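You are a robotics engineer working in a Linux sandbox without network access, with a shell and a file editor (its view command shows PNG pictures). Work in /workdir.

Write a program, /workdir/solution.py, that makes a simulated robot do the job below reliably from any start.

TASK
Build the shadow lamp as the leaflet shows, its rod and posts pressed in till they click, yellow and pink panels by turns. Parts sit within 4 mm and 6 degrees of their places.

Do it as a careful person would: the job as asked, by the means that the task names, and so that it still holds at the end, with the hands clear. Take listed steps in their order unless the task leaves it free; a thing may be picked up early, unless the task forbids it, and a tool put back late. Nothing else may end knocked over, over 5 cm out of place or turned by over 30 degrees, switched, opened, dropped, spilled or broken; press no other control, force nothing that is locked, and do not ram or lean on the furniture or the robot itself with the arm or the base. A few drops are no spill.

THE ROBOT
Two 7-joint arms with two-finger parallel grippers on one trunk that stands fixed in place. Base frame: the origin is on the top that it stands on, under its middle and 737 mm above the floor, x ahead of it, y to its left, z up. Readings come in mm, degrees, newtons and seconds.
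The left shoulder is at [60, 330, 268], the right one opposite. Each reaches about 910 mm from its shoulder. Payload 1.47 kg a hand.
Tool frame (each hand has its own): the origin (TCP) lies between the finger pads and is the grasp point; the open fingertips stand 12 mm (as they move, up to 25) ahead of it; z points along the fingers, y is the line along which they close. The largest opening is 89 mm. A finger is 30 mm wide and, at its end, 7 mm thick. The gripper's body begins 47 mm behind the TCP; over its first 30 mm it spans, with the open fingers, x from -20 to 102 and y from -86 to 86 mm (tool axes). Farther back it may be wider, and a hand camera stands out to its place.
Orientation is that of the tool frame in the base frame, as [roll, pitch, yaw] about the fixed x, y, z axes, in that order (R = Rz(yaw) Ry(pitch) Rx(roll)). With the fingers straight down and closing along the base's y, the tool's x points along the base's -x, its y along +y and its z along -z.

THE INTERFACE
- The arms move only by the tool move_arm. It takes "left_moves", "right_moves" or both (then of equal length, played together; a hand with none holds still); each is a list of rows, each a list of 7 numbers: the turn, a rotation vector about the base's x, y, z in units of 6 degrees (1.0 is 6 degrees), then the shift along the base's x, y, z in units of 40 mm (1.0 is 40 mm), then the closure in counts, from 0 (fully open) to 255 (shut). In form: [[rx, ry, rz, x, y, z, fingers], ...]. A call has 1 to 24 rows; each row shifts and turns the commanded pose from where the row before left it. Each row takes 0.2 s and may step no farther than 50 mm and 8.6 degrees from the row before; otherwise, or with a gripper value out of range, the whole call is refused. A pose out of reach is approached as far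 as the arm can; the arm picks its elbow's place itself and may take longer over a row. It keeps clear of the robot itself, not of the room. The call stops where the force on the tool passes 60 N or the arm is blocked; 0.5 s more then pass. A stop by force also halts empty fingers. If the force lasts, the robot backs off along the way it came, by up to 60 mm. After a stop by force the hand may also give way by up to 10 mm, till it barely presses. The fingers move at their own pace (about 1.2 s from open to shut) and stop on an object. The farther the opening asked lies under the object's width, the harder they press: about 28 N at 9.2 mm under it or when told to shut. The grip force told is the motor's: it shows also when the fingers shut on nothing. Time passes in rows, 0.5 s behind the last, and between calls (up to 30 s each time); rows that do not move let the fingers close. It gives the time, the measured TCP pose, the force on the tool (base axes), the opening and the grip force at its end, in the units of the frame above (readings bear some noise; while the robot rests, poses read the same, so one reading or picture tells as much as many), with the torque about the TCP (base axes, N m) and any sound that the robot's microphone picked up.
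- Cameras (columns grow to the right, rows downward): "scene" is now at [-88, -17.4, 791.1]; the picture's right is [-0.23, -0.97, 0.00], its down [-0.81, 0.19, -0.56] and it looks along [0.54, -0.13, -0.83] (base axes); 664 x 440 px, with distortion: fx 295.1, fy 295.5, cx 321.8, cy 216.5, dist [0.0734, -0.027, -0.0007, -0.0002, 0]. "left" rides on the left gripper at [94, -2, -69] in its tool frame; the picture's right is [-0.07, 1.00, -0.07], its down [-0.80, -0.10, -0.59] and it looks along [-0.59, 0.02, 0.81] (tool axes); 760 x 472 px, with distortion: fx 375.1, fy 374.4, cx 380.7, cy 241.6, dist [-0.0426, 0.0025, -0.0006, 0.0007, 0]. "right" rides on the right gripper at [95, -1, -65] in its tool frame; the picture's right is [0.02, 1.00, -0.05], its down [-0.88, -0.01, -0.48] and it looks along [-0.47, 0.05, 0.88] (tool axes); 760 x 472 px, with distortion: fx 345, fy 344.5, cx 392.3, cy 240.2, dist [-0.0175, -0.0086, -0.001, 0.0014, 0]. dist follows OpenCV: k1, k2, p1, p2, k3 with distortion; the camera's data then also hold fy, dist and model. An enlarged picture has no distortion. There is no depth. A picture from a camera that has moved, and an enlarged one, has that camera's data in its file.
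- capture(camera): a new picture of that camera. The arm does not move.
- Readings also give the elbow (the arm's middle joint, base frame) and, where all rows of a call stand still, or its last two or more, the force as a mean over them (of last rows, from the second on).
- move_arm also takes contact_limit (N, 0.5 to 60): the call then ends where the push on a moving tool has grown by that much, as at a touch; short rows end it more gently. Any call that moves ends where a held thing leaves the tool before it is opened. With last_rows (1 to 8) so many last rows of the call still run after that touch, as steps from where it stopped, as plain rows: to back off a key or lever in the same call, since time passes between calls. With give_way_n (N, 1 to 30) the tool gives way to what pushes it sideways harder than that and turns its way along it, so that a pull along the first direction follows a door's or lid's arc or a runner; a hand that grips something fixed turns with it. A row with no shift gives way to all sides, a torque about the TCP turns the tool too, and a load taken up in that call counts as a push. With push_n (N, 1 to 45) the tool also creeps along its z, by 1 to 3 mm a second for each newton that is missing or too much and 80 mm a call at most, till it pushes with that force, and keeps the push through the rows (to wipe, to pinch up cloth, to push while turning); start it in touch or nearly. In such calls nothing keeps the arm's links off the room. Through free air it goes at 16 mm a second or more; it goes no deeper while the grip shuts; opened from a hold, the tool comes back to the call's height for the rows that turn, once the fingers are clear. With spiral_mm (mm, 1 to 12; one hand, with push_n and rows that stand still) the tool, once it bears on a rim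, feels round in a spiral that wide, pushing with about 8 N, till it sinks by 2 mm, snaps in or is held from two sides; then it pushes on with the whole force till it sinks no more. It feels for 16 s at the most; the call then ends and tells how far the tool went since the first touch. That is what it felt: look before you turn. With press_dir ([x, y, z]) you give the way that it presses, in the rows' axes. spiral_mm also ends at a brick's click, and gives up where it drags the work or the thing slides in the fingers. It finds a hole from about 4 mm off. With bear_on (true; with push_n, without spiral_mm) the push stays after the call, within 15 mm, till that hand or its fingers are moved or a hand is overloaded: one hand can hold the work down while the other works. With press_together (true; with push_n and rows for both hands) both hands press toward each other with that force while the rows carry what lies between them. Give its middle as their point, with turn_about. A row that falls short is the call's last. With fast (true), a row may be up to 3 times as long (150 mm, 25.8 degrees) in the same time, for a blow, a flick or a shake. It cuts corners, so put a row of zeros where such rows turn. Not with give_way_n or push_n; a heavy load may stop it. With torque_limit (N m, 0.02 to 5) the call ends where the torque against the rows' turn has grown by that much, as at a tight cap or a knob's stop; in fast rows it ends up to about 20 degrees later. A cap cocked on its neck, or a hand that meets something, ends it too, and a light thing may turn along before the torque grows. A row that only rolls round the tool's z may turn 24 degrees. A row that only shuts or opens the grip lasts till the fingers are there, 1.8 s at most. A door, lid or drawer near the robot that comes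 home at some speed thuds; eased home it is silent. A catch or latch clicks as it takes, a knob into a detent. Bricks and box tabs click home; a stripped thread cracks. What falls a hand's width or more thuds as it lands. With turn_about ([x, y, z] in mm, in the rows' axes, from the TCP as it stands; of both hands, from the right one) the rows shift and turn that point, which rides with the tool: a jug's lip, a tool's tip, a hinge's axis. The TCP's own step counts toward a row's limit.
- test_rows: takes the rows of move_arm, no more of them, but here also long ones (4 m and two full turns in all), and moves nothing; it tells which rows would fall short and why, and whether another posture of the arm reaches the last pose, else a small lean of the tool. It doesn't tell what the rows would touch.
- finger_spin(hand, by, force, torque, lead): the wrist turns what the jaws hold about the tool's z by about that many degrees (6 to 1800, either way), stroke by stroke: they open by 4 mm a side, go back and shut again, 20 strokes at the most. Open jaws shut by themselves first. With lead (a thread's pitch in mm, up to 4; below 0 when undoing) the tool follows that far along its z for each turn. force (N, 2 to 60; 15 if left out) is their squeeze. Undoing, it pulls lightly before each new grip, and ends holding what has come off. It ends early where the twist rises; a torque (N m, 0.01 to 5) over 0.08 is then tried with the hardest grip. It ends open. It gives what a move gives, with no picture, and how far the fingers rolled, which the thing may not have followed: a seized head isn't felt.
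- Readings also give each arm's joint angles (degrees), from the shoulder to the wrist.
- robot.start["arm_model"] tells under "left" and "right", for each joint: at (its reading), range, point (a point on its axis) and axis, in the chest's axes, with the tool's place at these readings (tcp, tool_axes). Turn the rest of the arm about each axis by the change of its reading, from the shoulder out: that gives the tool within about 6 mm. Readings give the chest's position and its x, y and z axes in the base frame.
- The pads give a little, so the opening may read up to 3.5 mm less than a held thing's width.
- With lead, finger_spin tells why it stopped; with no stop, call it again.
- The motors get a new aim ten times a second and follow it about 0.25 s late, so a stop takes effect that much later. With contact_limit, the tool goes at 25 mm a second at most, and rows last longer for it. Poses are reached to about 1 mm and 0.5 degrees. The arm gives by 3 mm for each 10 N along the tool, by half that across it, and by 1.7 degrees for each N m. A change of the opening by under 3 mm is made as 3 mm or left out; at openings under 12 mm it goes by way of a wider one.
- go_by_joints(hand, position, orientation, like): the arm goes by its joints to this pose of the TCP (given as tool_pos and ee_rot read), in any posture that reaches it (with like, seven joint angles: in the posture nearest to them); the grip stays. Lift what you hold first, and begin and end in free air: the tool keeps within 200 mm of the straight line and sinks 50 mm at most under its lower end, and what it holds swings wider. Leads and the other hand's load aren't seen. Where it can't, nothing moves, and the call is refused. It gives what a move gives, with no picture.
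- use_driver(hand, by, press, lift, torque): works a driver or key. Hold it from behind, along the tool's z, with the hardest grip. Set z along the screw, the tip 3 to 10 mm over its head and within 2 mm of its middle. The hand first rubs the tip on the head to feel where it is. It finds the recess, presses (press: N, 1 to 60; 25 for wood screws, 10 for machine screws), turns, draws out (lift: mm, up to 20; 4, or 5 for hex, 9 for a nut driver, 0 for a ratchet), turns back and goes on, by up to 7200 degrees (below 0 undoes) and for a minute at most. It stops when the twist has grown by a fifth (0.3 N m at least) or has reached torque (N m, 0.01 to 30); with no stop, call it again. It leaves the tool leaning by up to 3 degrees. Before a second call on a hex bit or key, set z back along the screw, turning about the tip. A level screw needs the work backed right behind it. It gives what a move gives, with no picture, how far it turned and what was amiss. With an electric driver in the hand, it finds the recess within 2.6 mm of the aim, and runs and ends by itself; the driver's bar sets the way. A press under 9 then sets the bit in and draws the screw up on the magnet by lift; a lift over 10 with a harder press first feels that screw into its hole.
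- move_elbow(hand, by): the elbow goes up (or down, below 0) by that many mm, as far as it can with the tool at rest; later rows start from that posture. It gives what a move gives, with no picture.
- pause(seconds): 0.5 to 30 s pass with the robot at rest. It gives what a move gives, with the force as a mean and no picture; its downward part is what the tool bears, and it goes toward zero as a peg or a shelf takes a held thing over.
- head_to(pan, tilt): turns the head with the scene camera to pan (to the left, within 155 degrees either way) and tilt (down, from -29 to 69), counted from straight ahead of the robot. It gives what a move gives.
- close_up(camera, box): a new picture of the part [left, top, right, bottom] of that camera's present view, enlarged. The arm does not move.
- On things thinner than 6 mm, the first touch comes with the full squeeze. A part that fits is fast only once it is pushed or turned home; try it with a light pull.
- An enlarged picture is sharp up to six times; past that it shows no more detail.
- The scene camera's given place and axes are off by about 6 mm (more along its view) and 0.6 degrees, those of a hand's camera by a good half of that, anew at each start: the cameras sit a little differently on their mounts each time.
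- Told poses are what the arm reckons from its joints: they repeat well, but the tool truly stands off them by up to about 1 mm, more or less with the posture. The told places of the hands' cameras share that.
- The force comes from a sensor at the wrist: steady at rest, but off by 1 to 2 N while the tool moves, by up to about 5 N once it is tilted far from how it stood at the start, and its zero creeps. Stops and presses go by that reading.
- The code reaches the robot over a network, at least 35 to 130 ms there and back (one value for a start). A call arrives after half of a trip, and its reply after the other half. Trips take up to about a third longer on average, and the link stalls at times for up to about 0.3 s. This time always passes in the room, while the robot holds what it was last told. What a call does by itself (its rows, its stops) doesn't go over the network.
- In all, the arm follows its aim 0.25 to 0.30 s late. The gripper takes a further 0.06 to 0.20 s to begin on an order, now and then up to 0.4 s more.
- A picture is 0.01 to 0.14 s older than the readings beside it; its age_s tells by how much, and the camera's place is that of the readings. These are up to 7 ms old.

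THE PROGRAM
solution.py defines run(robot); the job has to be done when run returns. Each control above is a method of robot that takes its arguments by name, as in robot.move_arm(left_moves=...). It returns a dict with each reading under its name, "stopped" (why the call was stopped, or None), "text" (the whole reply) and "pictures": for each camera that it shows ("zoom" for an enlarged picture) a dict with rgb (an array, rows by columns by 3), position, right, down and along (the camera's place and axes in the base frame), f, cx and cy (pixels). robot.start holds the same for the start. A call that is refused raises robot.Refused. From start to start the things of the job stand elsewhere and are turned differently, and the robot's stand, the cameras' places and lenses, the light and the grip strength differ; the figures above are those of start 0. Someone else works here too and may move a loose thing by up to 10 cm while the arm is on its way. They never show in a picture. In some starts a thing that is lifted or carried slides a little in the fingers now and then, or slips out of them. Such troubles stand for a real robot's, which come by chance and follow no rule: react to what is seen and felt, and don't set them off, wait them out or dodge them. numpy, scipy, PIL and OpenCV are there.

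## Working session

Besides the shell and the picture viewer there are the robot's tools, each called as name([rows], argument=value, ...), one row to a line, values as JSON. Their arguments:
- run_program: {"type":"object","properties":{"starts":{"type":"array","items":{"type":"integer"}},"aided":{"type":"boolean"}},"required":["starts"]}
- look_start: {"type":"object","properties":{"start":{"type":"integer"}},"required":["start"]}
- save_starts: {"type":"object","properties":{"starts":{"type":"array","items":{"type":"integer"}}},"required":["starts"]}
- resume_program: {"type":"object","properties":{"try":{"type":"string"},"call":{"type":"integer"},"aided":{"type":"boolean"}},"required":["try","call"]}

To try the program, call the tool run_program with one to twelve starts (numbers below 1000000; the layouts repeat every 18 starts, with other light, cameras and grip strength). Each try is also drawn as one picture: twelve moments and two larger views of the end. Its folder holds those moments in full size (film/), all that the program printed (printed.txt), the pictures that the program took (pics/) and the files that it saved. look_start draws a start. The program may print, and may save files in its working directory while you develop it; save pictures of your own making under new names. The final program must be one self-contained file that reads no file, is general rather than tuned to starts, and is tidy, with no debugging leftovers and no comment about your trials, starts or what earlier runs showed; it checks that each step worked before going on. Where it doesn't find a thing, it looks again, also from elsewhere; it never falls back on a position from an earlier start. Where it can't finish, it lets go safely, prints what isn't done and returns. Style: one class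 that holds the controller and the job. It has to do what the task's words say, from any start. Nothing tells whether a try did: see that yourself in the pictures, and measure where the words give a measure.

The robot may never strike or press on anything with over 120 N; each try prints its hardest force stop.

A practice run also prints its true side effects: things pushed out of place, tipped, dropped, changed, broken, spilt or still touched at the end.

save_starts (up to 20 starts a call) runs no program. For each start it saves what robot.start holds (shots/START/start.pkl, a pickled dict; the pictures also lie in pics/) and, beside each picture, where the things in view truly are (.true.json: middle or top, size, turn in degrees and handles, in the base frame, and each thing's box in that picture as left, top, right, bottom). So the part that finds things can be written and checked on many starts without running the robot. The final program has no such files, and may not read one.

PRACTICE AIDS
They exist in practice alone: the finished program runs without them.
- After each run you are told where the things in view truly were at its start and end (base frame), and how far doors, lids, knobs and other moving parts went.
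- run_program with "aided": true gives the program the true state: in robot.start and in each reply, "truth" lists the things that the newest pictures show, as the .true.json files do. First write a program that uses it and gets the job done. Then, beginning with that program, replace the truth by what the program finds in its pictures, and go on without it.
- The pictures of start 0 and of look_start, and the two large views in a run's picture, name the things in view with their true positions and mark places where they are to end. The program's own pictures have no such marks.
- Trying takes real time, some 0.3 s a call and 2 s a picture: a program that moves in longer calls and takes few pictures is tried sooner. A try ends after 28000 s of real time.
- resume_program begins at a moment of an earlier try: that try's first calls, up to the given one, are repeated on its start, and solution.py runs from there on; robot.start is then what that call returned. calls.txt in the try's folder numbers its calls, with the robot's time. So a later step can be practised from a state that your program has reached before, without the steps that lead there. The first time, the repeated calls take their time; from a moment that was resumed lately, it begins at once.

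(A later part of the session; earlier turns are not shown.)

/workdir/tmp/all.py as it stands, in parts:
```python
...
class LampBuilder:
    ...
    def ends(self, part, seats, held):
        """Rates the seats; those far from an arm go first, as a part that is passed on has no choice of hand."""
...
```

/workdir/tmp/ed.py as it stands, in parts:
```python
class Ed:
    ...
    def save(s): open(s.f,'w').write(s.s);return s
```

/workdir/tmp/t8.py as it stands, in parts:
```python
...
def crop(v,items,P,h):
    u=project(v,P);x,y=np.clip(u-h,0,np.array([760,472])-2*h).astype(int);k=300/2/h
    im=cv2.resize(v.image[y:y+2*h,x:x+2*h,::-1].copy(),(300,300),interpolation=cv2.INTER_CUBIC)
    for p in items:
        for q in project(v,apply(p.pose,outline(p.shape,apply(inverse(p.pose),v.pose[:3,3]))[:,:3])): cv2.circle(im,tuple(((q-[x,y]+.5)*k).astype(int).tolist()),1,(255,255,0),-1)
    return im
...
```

run_program(starts=[126,127])

```text
start 126: the program ran to its end; ended at 816 s after 646 calls; force stops 0; side effects: none; picture: runs/041_start126/film.png
truly, at the start (base frame, mm): white light ring middle [448.0, -225.0, 14.0], turned 96.0 degrees; shadow drum middle [547.0, -206.0, 46.0], turned 70.0 degrees; yellow lamp panel middle [672.0, -26.0, 71.0], turned -172.0 degrees; pink lamp panel middle [673.0, 36.0, 71.0], turned 180.0 degrees; yellow lamp panel middle [786.0, -111.0, 71.0], turned -165.0 degrees; pink lamp panel middle [763.0, 39.0, 71.0], turned -175.0 degrees; yellow lamp panel middle [688.0, -115.0, 71.0], turned 1.0 degrees; pink lamp panel middle [776.0, -32.0, 71.0], turned 7.0 degrees; lamp roof middle [238.0, -66.0, 31.0], turned 112.0 degrees; brass pivot rod middle [373.0, -126.0, 63.0], turned 97.0 degrees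; bamboo post middle [193.0, -246.0, 81.0], turned 77.0 degrees; bamboo post middle [270.0, -229.0, 81.0], turned 36.0 degrees; bamboo post middle [317.0, -240.0, 81.0], turned 126.0 degrees; bamboo post middle [183.0, -186.0, 81.0], turned 152.0 degrees; bamboo post middle [284.0, -177.0, 81.0], turned 93.0 degrees; bamboo post middle [314.0, -179.0, 81.0], turned -37.0 degrees
truly, at the end (base frame, mm): white light ring middle [494.0, -55.0, 37.0], turned 99.0 degrees; shadow drum middle [494.0, -55.0, 106.0], turned 84.0 degrees; yellow lamp panel middle [436.0, -29.0, 82.0], turned -113.0 degrees; pink lamp panel middle [487.0, 9.0, 82.0], turned -173.0 degrees; yellow lamp panel middle [546.0, -17.0, 82.0], turned 127.0 degrees; pink lamp panel middle [443.0, -93.0, 82.0], turned 127.0 degrees; yellow lamp panel middle [503.0, -118.0, 82.0], turned 7.0 degrees; pink lamp panel middle [553.0, -80.0, 82.0], turned 67.0 degrees; lamp roof middle [494.0, -55.0, 185.0], turned 127.0 degrees; brass pivot rod middle [494.0, -55.0, 74.0], turned 107.0 degrees; bamboo post middle [421.0, -64.0, 93.0], turned 75.0 degrees; bamboo post middle [523.0, 13.0, 93.0], turned 80.0 degrees; bamboo post middle [568.0, -46.0, 93.0], turned 139.0 degrees; bamboo post middle [465.0, -123.0, 93.0], turned 178.0 degrees; bamboo post middle [539.0, -114.0, 93.0], turned 108.0 degrees; bamboo post middle [450.0, 4.0, 93.0], turned -8.0 degrees
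The lamp is built.

start 127: the program ran to its end; ended at 843 s after 660 calls; force stops 0; side effects: none; picture: runs/041_start127/film.png
truly, at the start (base frame, mm): white light ring middle [470.0, -126.0, 17.0], turned -130.0 degrees; shadow drum middle [572.0, -11.0, 49.0], turned 70.0 degrees; yellow lamp panel middle [524.0, 185.0, 74.0], turned -126.0 degrees; pink lamp panel middle [453.0, 238.0, 74.0], turned -129.0 degrees; yellow lamp panel middle [514.0, 317.0, 74.0], turned -120.0 degrees; pink lamp panel middle [673.0, 207.0, 74.0], turned -126.0 degrees; yellow lamp panel middle [601.0, 226.0, 74.0], turned -133.0 degrees; pink lamp panel middle [621.0, 95.0, 74.0], turned -133.0 degrees; lamp roof middle [193.0, -205.0, 34.0], turned 138.0 degrees; brass pivot rod middle [357.0, -113.0, 66.0], turned -7.0 degrees; bamboo post middle [323.0, -310.0, 85.0], turned 87.0 degrees; bamboo post middle [352.0, -250.0, 85.0], turned 24.0 degrees; bamboo post middle [393.0, -212.0, 85.0], turned -120.0 degrees; bamboo post middle [292.0, -237.0, 85.0], turned -20.0 degrees; bamboo post middle [329.0, -216.0, 85.0], turned 176.0 degrees; bamboo post middle [347.0, -153.0, 85.0], turned 92.0 degrees
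truly, at the end (base frame, mm): white light ring middle [412.0, 30.0, 40.0], turned -112.0 degrees; shadow drum middle [412.0, 29.0, 109.0], turned 68.0 degrees; yellow lamp panel middle [461.0, -12.0, 86.0], turned -130.0 degrees; pink lamp panel middle [401.0, -32.0, 86.0], turned 170.0 degrees; yellow lamp panel middle [352.0, 7.0, 86.0], turned 110.0 degrees; pink lamp panel middle [472.0, 52.0, 86.0], turned 110.0 degrees; yellow lamp panel middle [423.0, 92.0, 86.0], turned 171.0 degrees; pink lamp panel middle [362.0, 70.0, 86.0], turned -130.0 degrees; lamp roof middle [413.0, 29.0, 188.0], turned 170.0 degrees; brass pivot rod middle [412.0, 29.0, 78.0], turned 13.0 degrees; bamboo post middle [339.0, 42.0, 96.0], turned 144.0 degrees; bamboo post middle [485.0, 17.0, 96.0], turned 62.0 degrees; bamboo post middle [459.0, 86.0, 96.0], turned -86.0 degrees; bamboo post middle [365.0, -28.0, 96.0], turned -6.0 degrees; bamboo post middle [386.0, 99.0, 96.0], turned -169.0 degrees; bamboo post middle [438.0, -40.0, 96.0], turned 107.0 degrees
The lamp is built.
```

```bash
cd /workdir && for r in 040_start105 039_start98; do echo $r; ls runs/$r/pics | grep png | sed 's/.png//;s/_zoom/z/;s/_left/L/;s/_right/R/;s/_scene/S/' | tr '\n' ' '; echo; done
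```

```text
040_start105
000L 000R 000S 007S 008z 010R 011z 017R 018z 023R 024z 029R 030z 035L 036z 041L 042z 048L 049z 054L 055z 060L 065L 070L 075L 080L 085L 088L 093L 099z 116L 117z 118z 119z 132z 133z 150z 164L 165z 166z 167z 182z 183z 188z 199L 200z 201z 202z 215z 216z 220z 229L 230z 231z 232z 246z 247z 267z 281L 282z 283z 284z 305L 306z 307z 308z 327L 328z 329z 330z 336L 337z 338z 339z 361L 362z 363z 364z 370L 371z 372z 373z 392L 394L 398L 400L 403L 404z 405z 406z 412L 413z 414z 415z 431z 432z 447z 457L 458z 459z 460z 471z 472z 492z 504R 505z 506z 507z 522z 523z 540z 550R 551z 552z 553z 566z 567z 584z 599R 600z 601z 602z 618z 619z 634z 647R 648z 649z 650z 664z 665z 670z 681L 682z 683z 684z 693z 694z 699z 712L 713z 714z 715z 729z 730z 735z 745L 746z 747z 748z 761z 762z 765z 781L 785L 790L 794L 798L 800L 804L 808L 812R 814R 818R 822R 827L 828z 832L 833z 837L 838z 843z 853L 854z 855z 856z 868z 869z 875z 883L 889z 890L 905R 906z 907z 908z 917z 918z 925z 939L 940z 941z 942z 955z 956z 959L 963L 967L 971L 
039_start98
000L 000R 000S 006S 007z 010R 011z 016R 017z 022R 023z 028R 029z 034L 035z 040L 041z 047L 048z 053L 054z 059L 064L 069L 074L 077L 081L 087L 092L 098z 109L 110z 111z 112z 126z 127z 146z 161L 162z 163z 164z 178z 179z 182z 193L 194z 195z 196z 206z 207z 211z 220L 221z 222z 223z 237z 238z 262z 272L 273z 274z 275z 291z 292z 313z 323L 324z 325z 326z 343z 344z 367z 382R 383z 384z 385z 401z 402z 419z 428R 429z 430z 431z 448z 449z 467z 479R 480z 481z 482z 499z 500z 523z 533L 534z 535z 536z 550z 551z 554z 567L 568z 569z 570z 583z 584z 587z 598L 599z 600z 601z 611z 612z 617z 629L 630z 631z 632z 641z 642z 647z 661L 666L 670L 674L 676L 680L 684L 688L 693L 697L 699L 703L 708z 722L 723z 724z 725z 734z 735z 740z 750L 751z 752z 753z 766z 767z 772z 781L 782z 783z 784z 793z 794z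 797L 801L 805L 809L 
```

```bash
cd /workdir && python3 -c "
from PIL import Image
def sheet(fs,out,w=640,h=398,c=2):
    ims=[Image.open(f).convert('RGB').resize((w,h)) for f in fs]
    W=Image.new('RGB',(w*c,h*((len(ims)+c-1)//c)))
    for i,m in enumerate(ims): W.paste(m,((i%c)*w,(i//c)*h))
    W.save(out)
a='runs/040_start105/pics/%s.png';b='runs/039_start98/pics/%s.png'
sheet([a%n for n in ['281_left','283_zoom','370_left','372_zoom','828_zoom','883_left']]+[b%n for n in ['647_zoom','708_zoom']],'tmp/s105.png')
import glob
fs=sorted(glob.glob('runs/039_*/film.png')+glob.glob('runs/04[01]_*/film.png'))
from PIL import ImageDraw
W=Image.new('RGB',(6*230,3*200))
for i,f in enumerate(fs):
    g=sorted(glob.glob(f.replace('film.png','film/*')))
    im=Image.open(f).convert('RGB').crop((1040,430,1220,586)).resize((230,200),Image.LANCZOS);ImageDraw.Draw(im).text((3,3),f.split('start')[1].split('/')[0],fill=(255,0,0))
    W.paste(im,((i%6)*230,(i//6)*200))
W.save('tmp/ends.png');print(g)
"
```

```text
['runs/041_start127/film/00_0s.png', 'runs/041_start127/film/01_28s.png', 'runs/041_start127/film/02_66s.png', 'runs/041_start127/film/03_89s.png', 'runs/041_start127/film/04_142s.png', 'runs/041_start127/film/05_198s.png', 'runs/041_start127/film/06_281s.png', 'runs/041_start127/film/07_387s.png', 'runs/041_start127/film/08_532s.png', 'runs/041_start127/film/09_623s.png', 'runs/041_start127/film/10_728s.png', 'runs/041_start127/film/11_843s.png']
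```

View /workdir/tmp/s105.png

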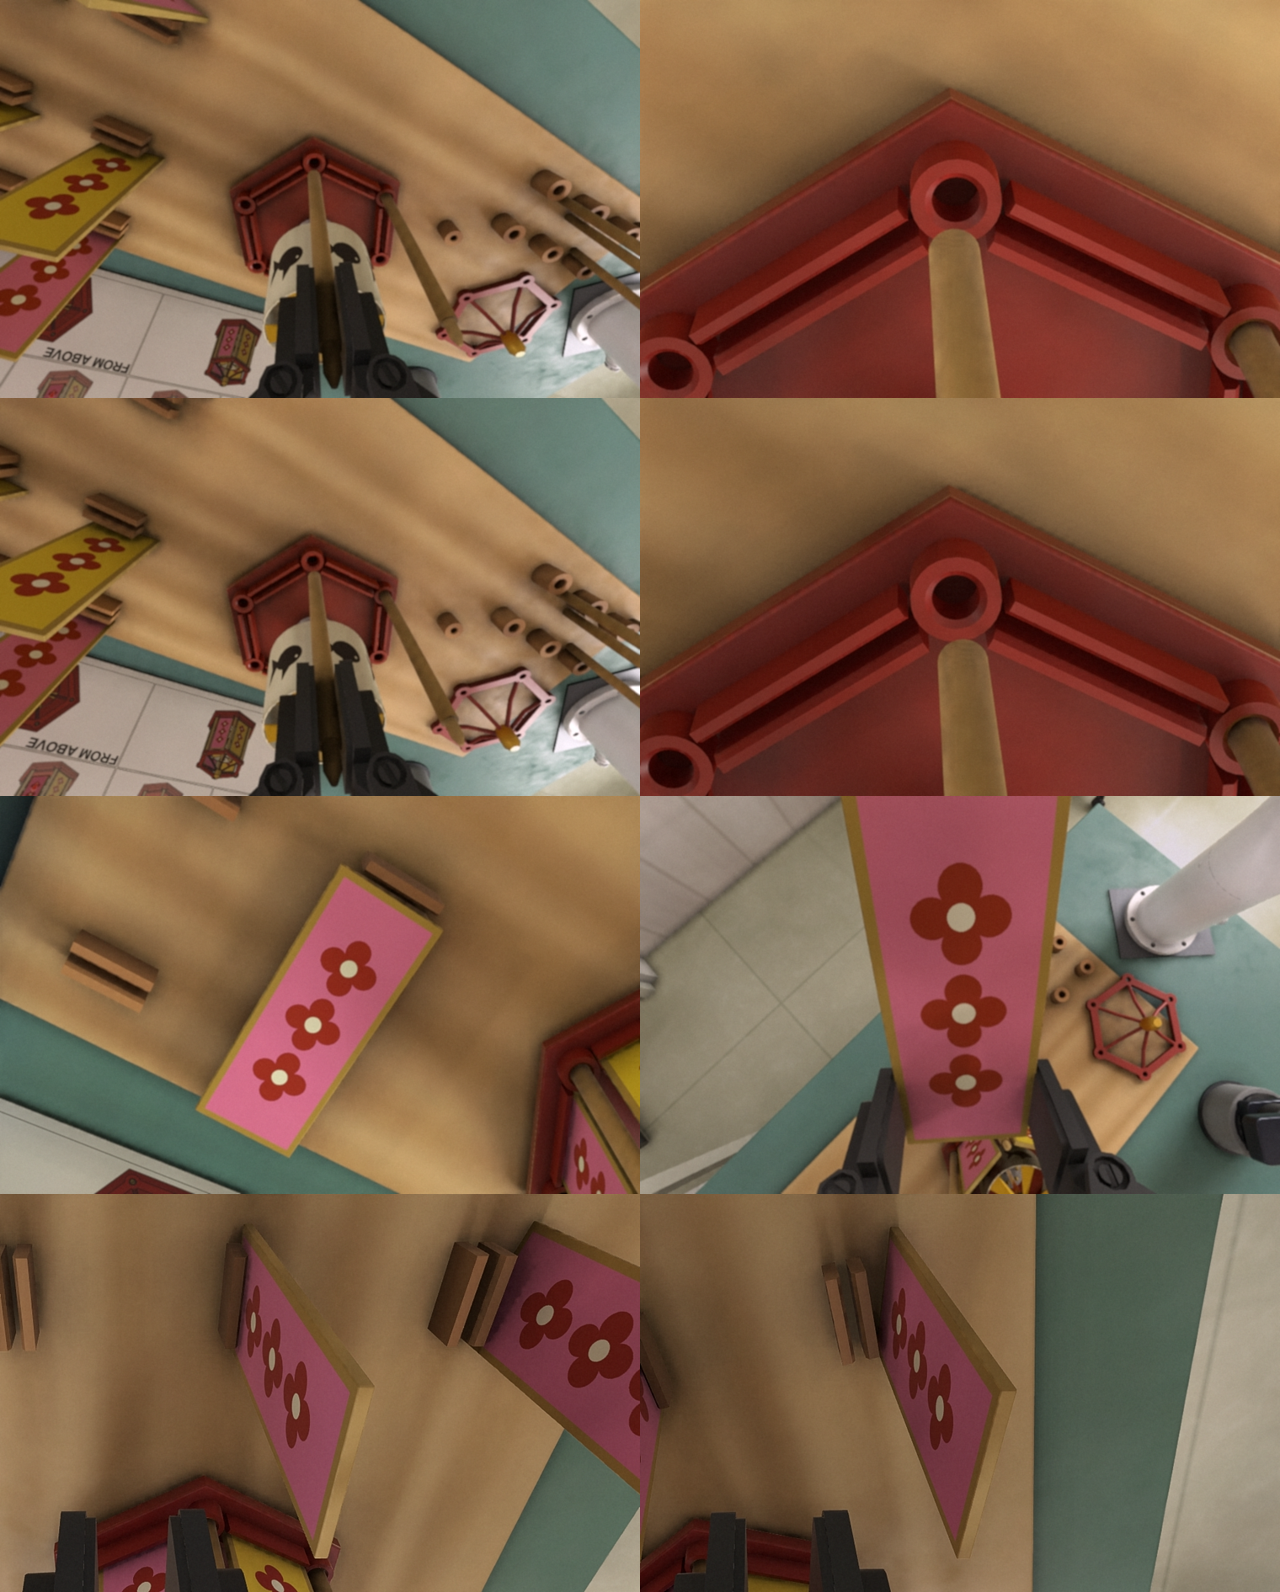

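View /workdir/tmp/ends.png

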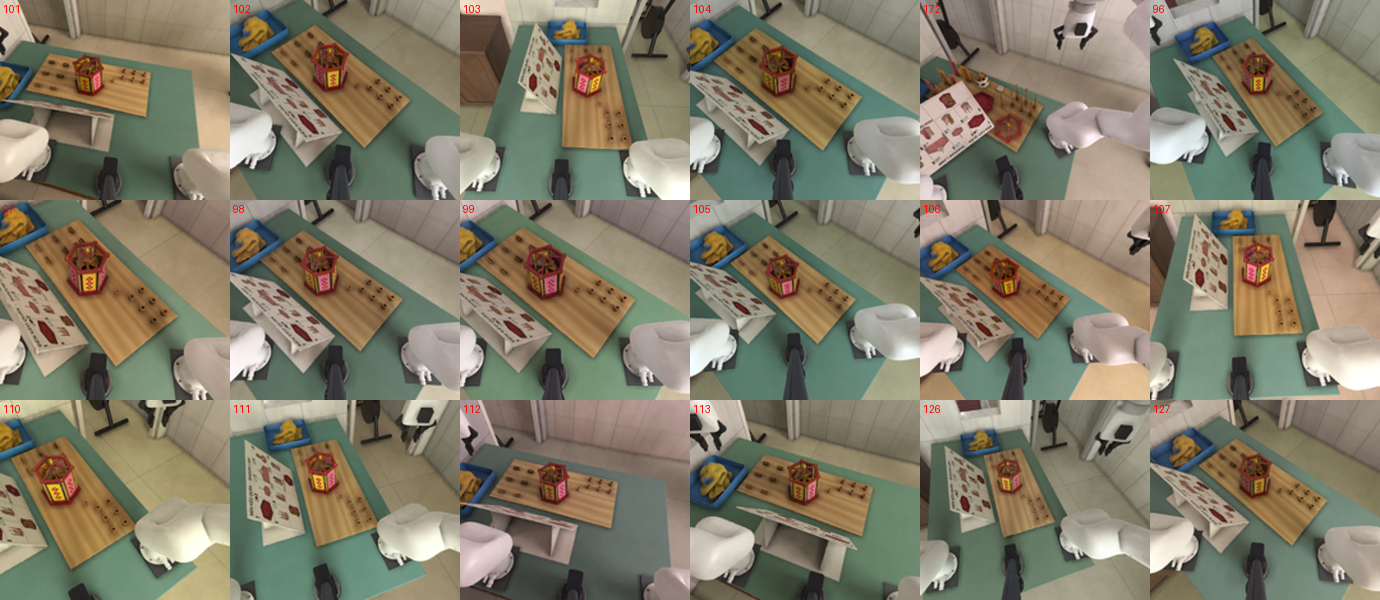

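```bash
cd /workdir && md5sum solution.py runs/039_start96/solution.py runs/040_start113/solution.py runs/041_start127/solution.py && cat runs/039_*/printed.txt runs/04[01]_*/printed.txt 2>/dev/null | sed 's/\.\([A-Z]\)/.\n\1/g' | sort | uniq -c
```

```text
8cd4a6e6eb05c2b16e98810dbcfaa4a5  solution.py
8cd4a6e6eb05c2b16e98810dbcfaa4a5  runs/039_start96/solution.py
8cd4a6e6eb05c2b16e98810dbcfaa4a5  runs/040_start113/solution.py
8cd4a6e6eb05c2b16e98810dbcfaa4a5  runs/041_start127/solution.py
      1 Not done: all (the base was not found).
     17 The lamp is built.
      2 Trouble with part 14 of 16: the arm was stopped on its way.
      1 Trouble with part 2 of 16: it was not found.
      1 Trouble with part 5 of 16: it does not go in.
```

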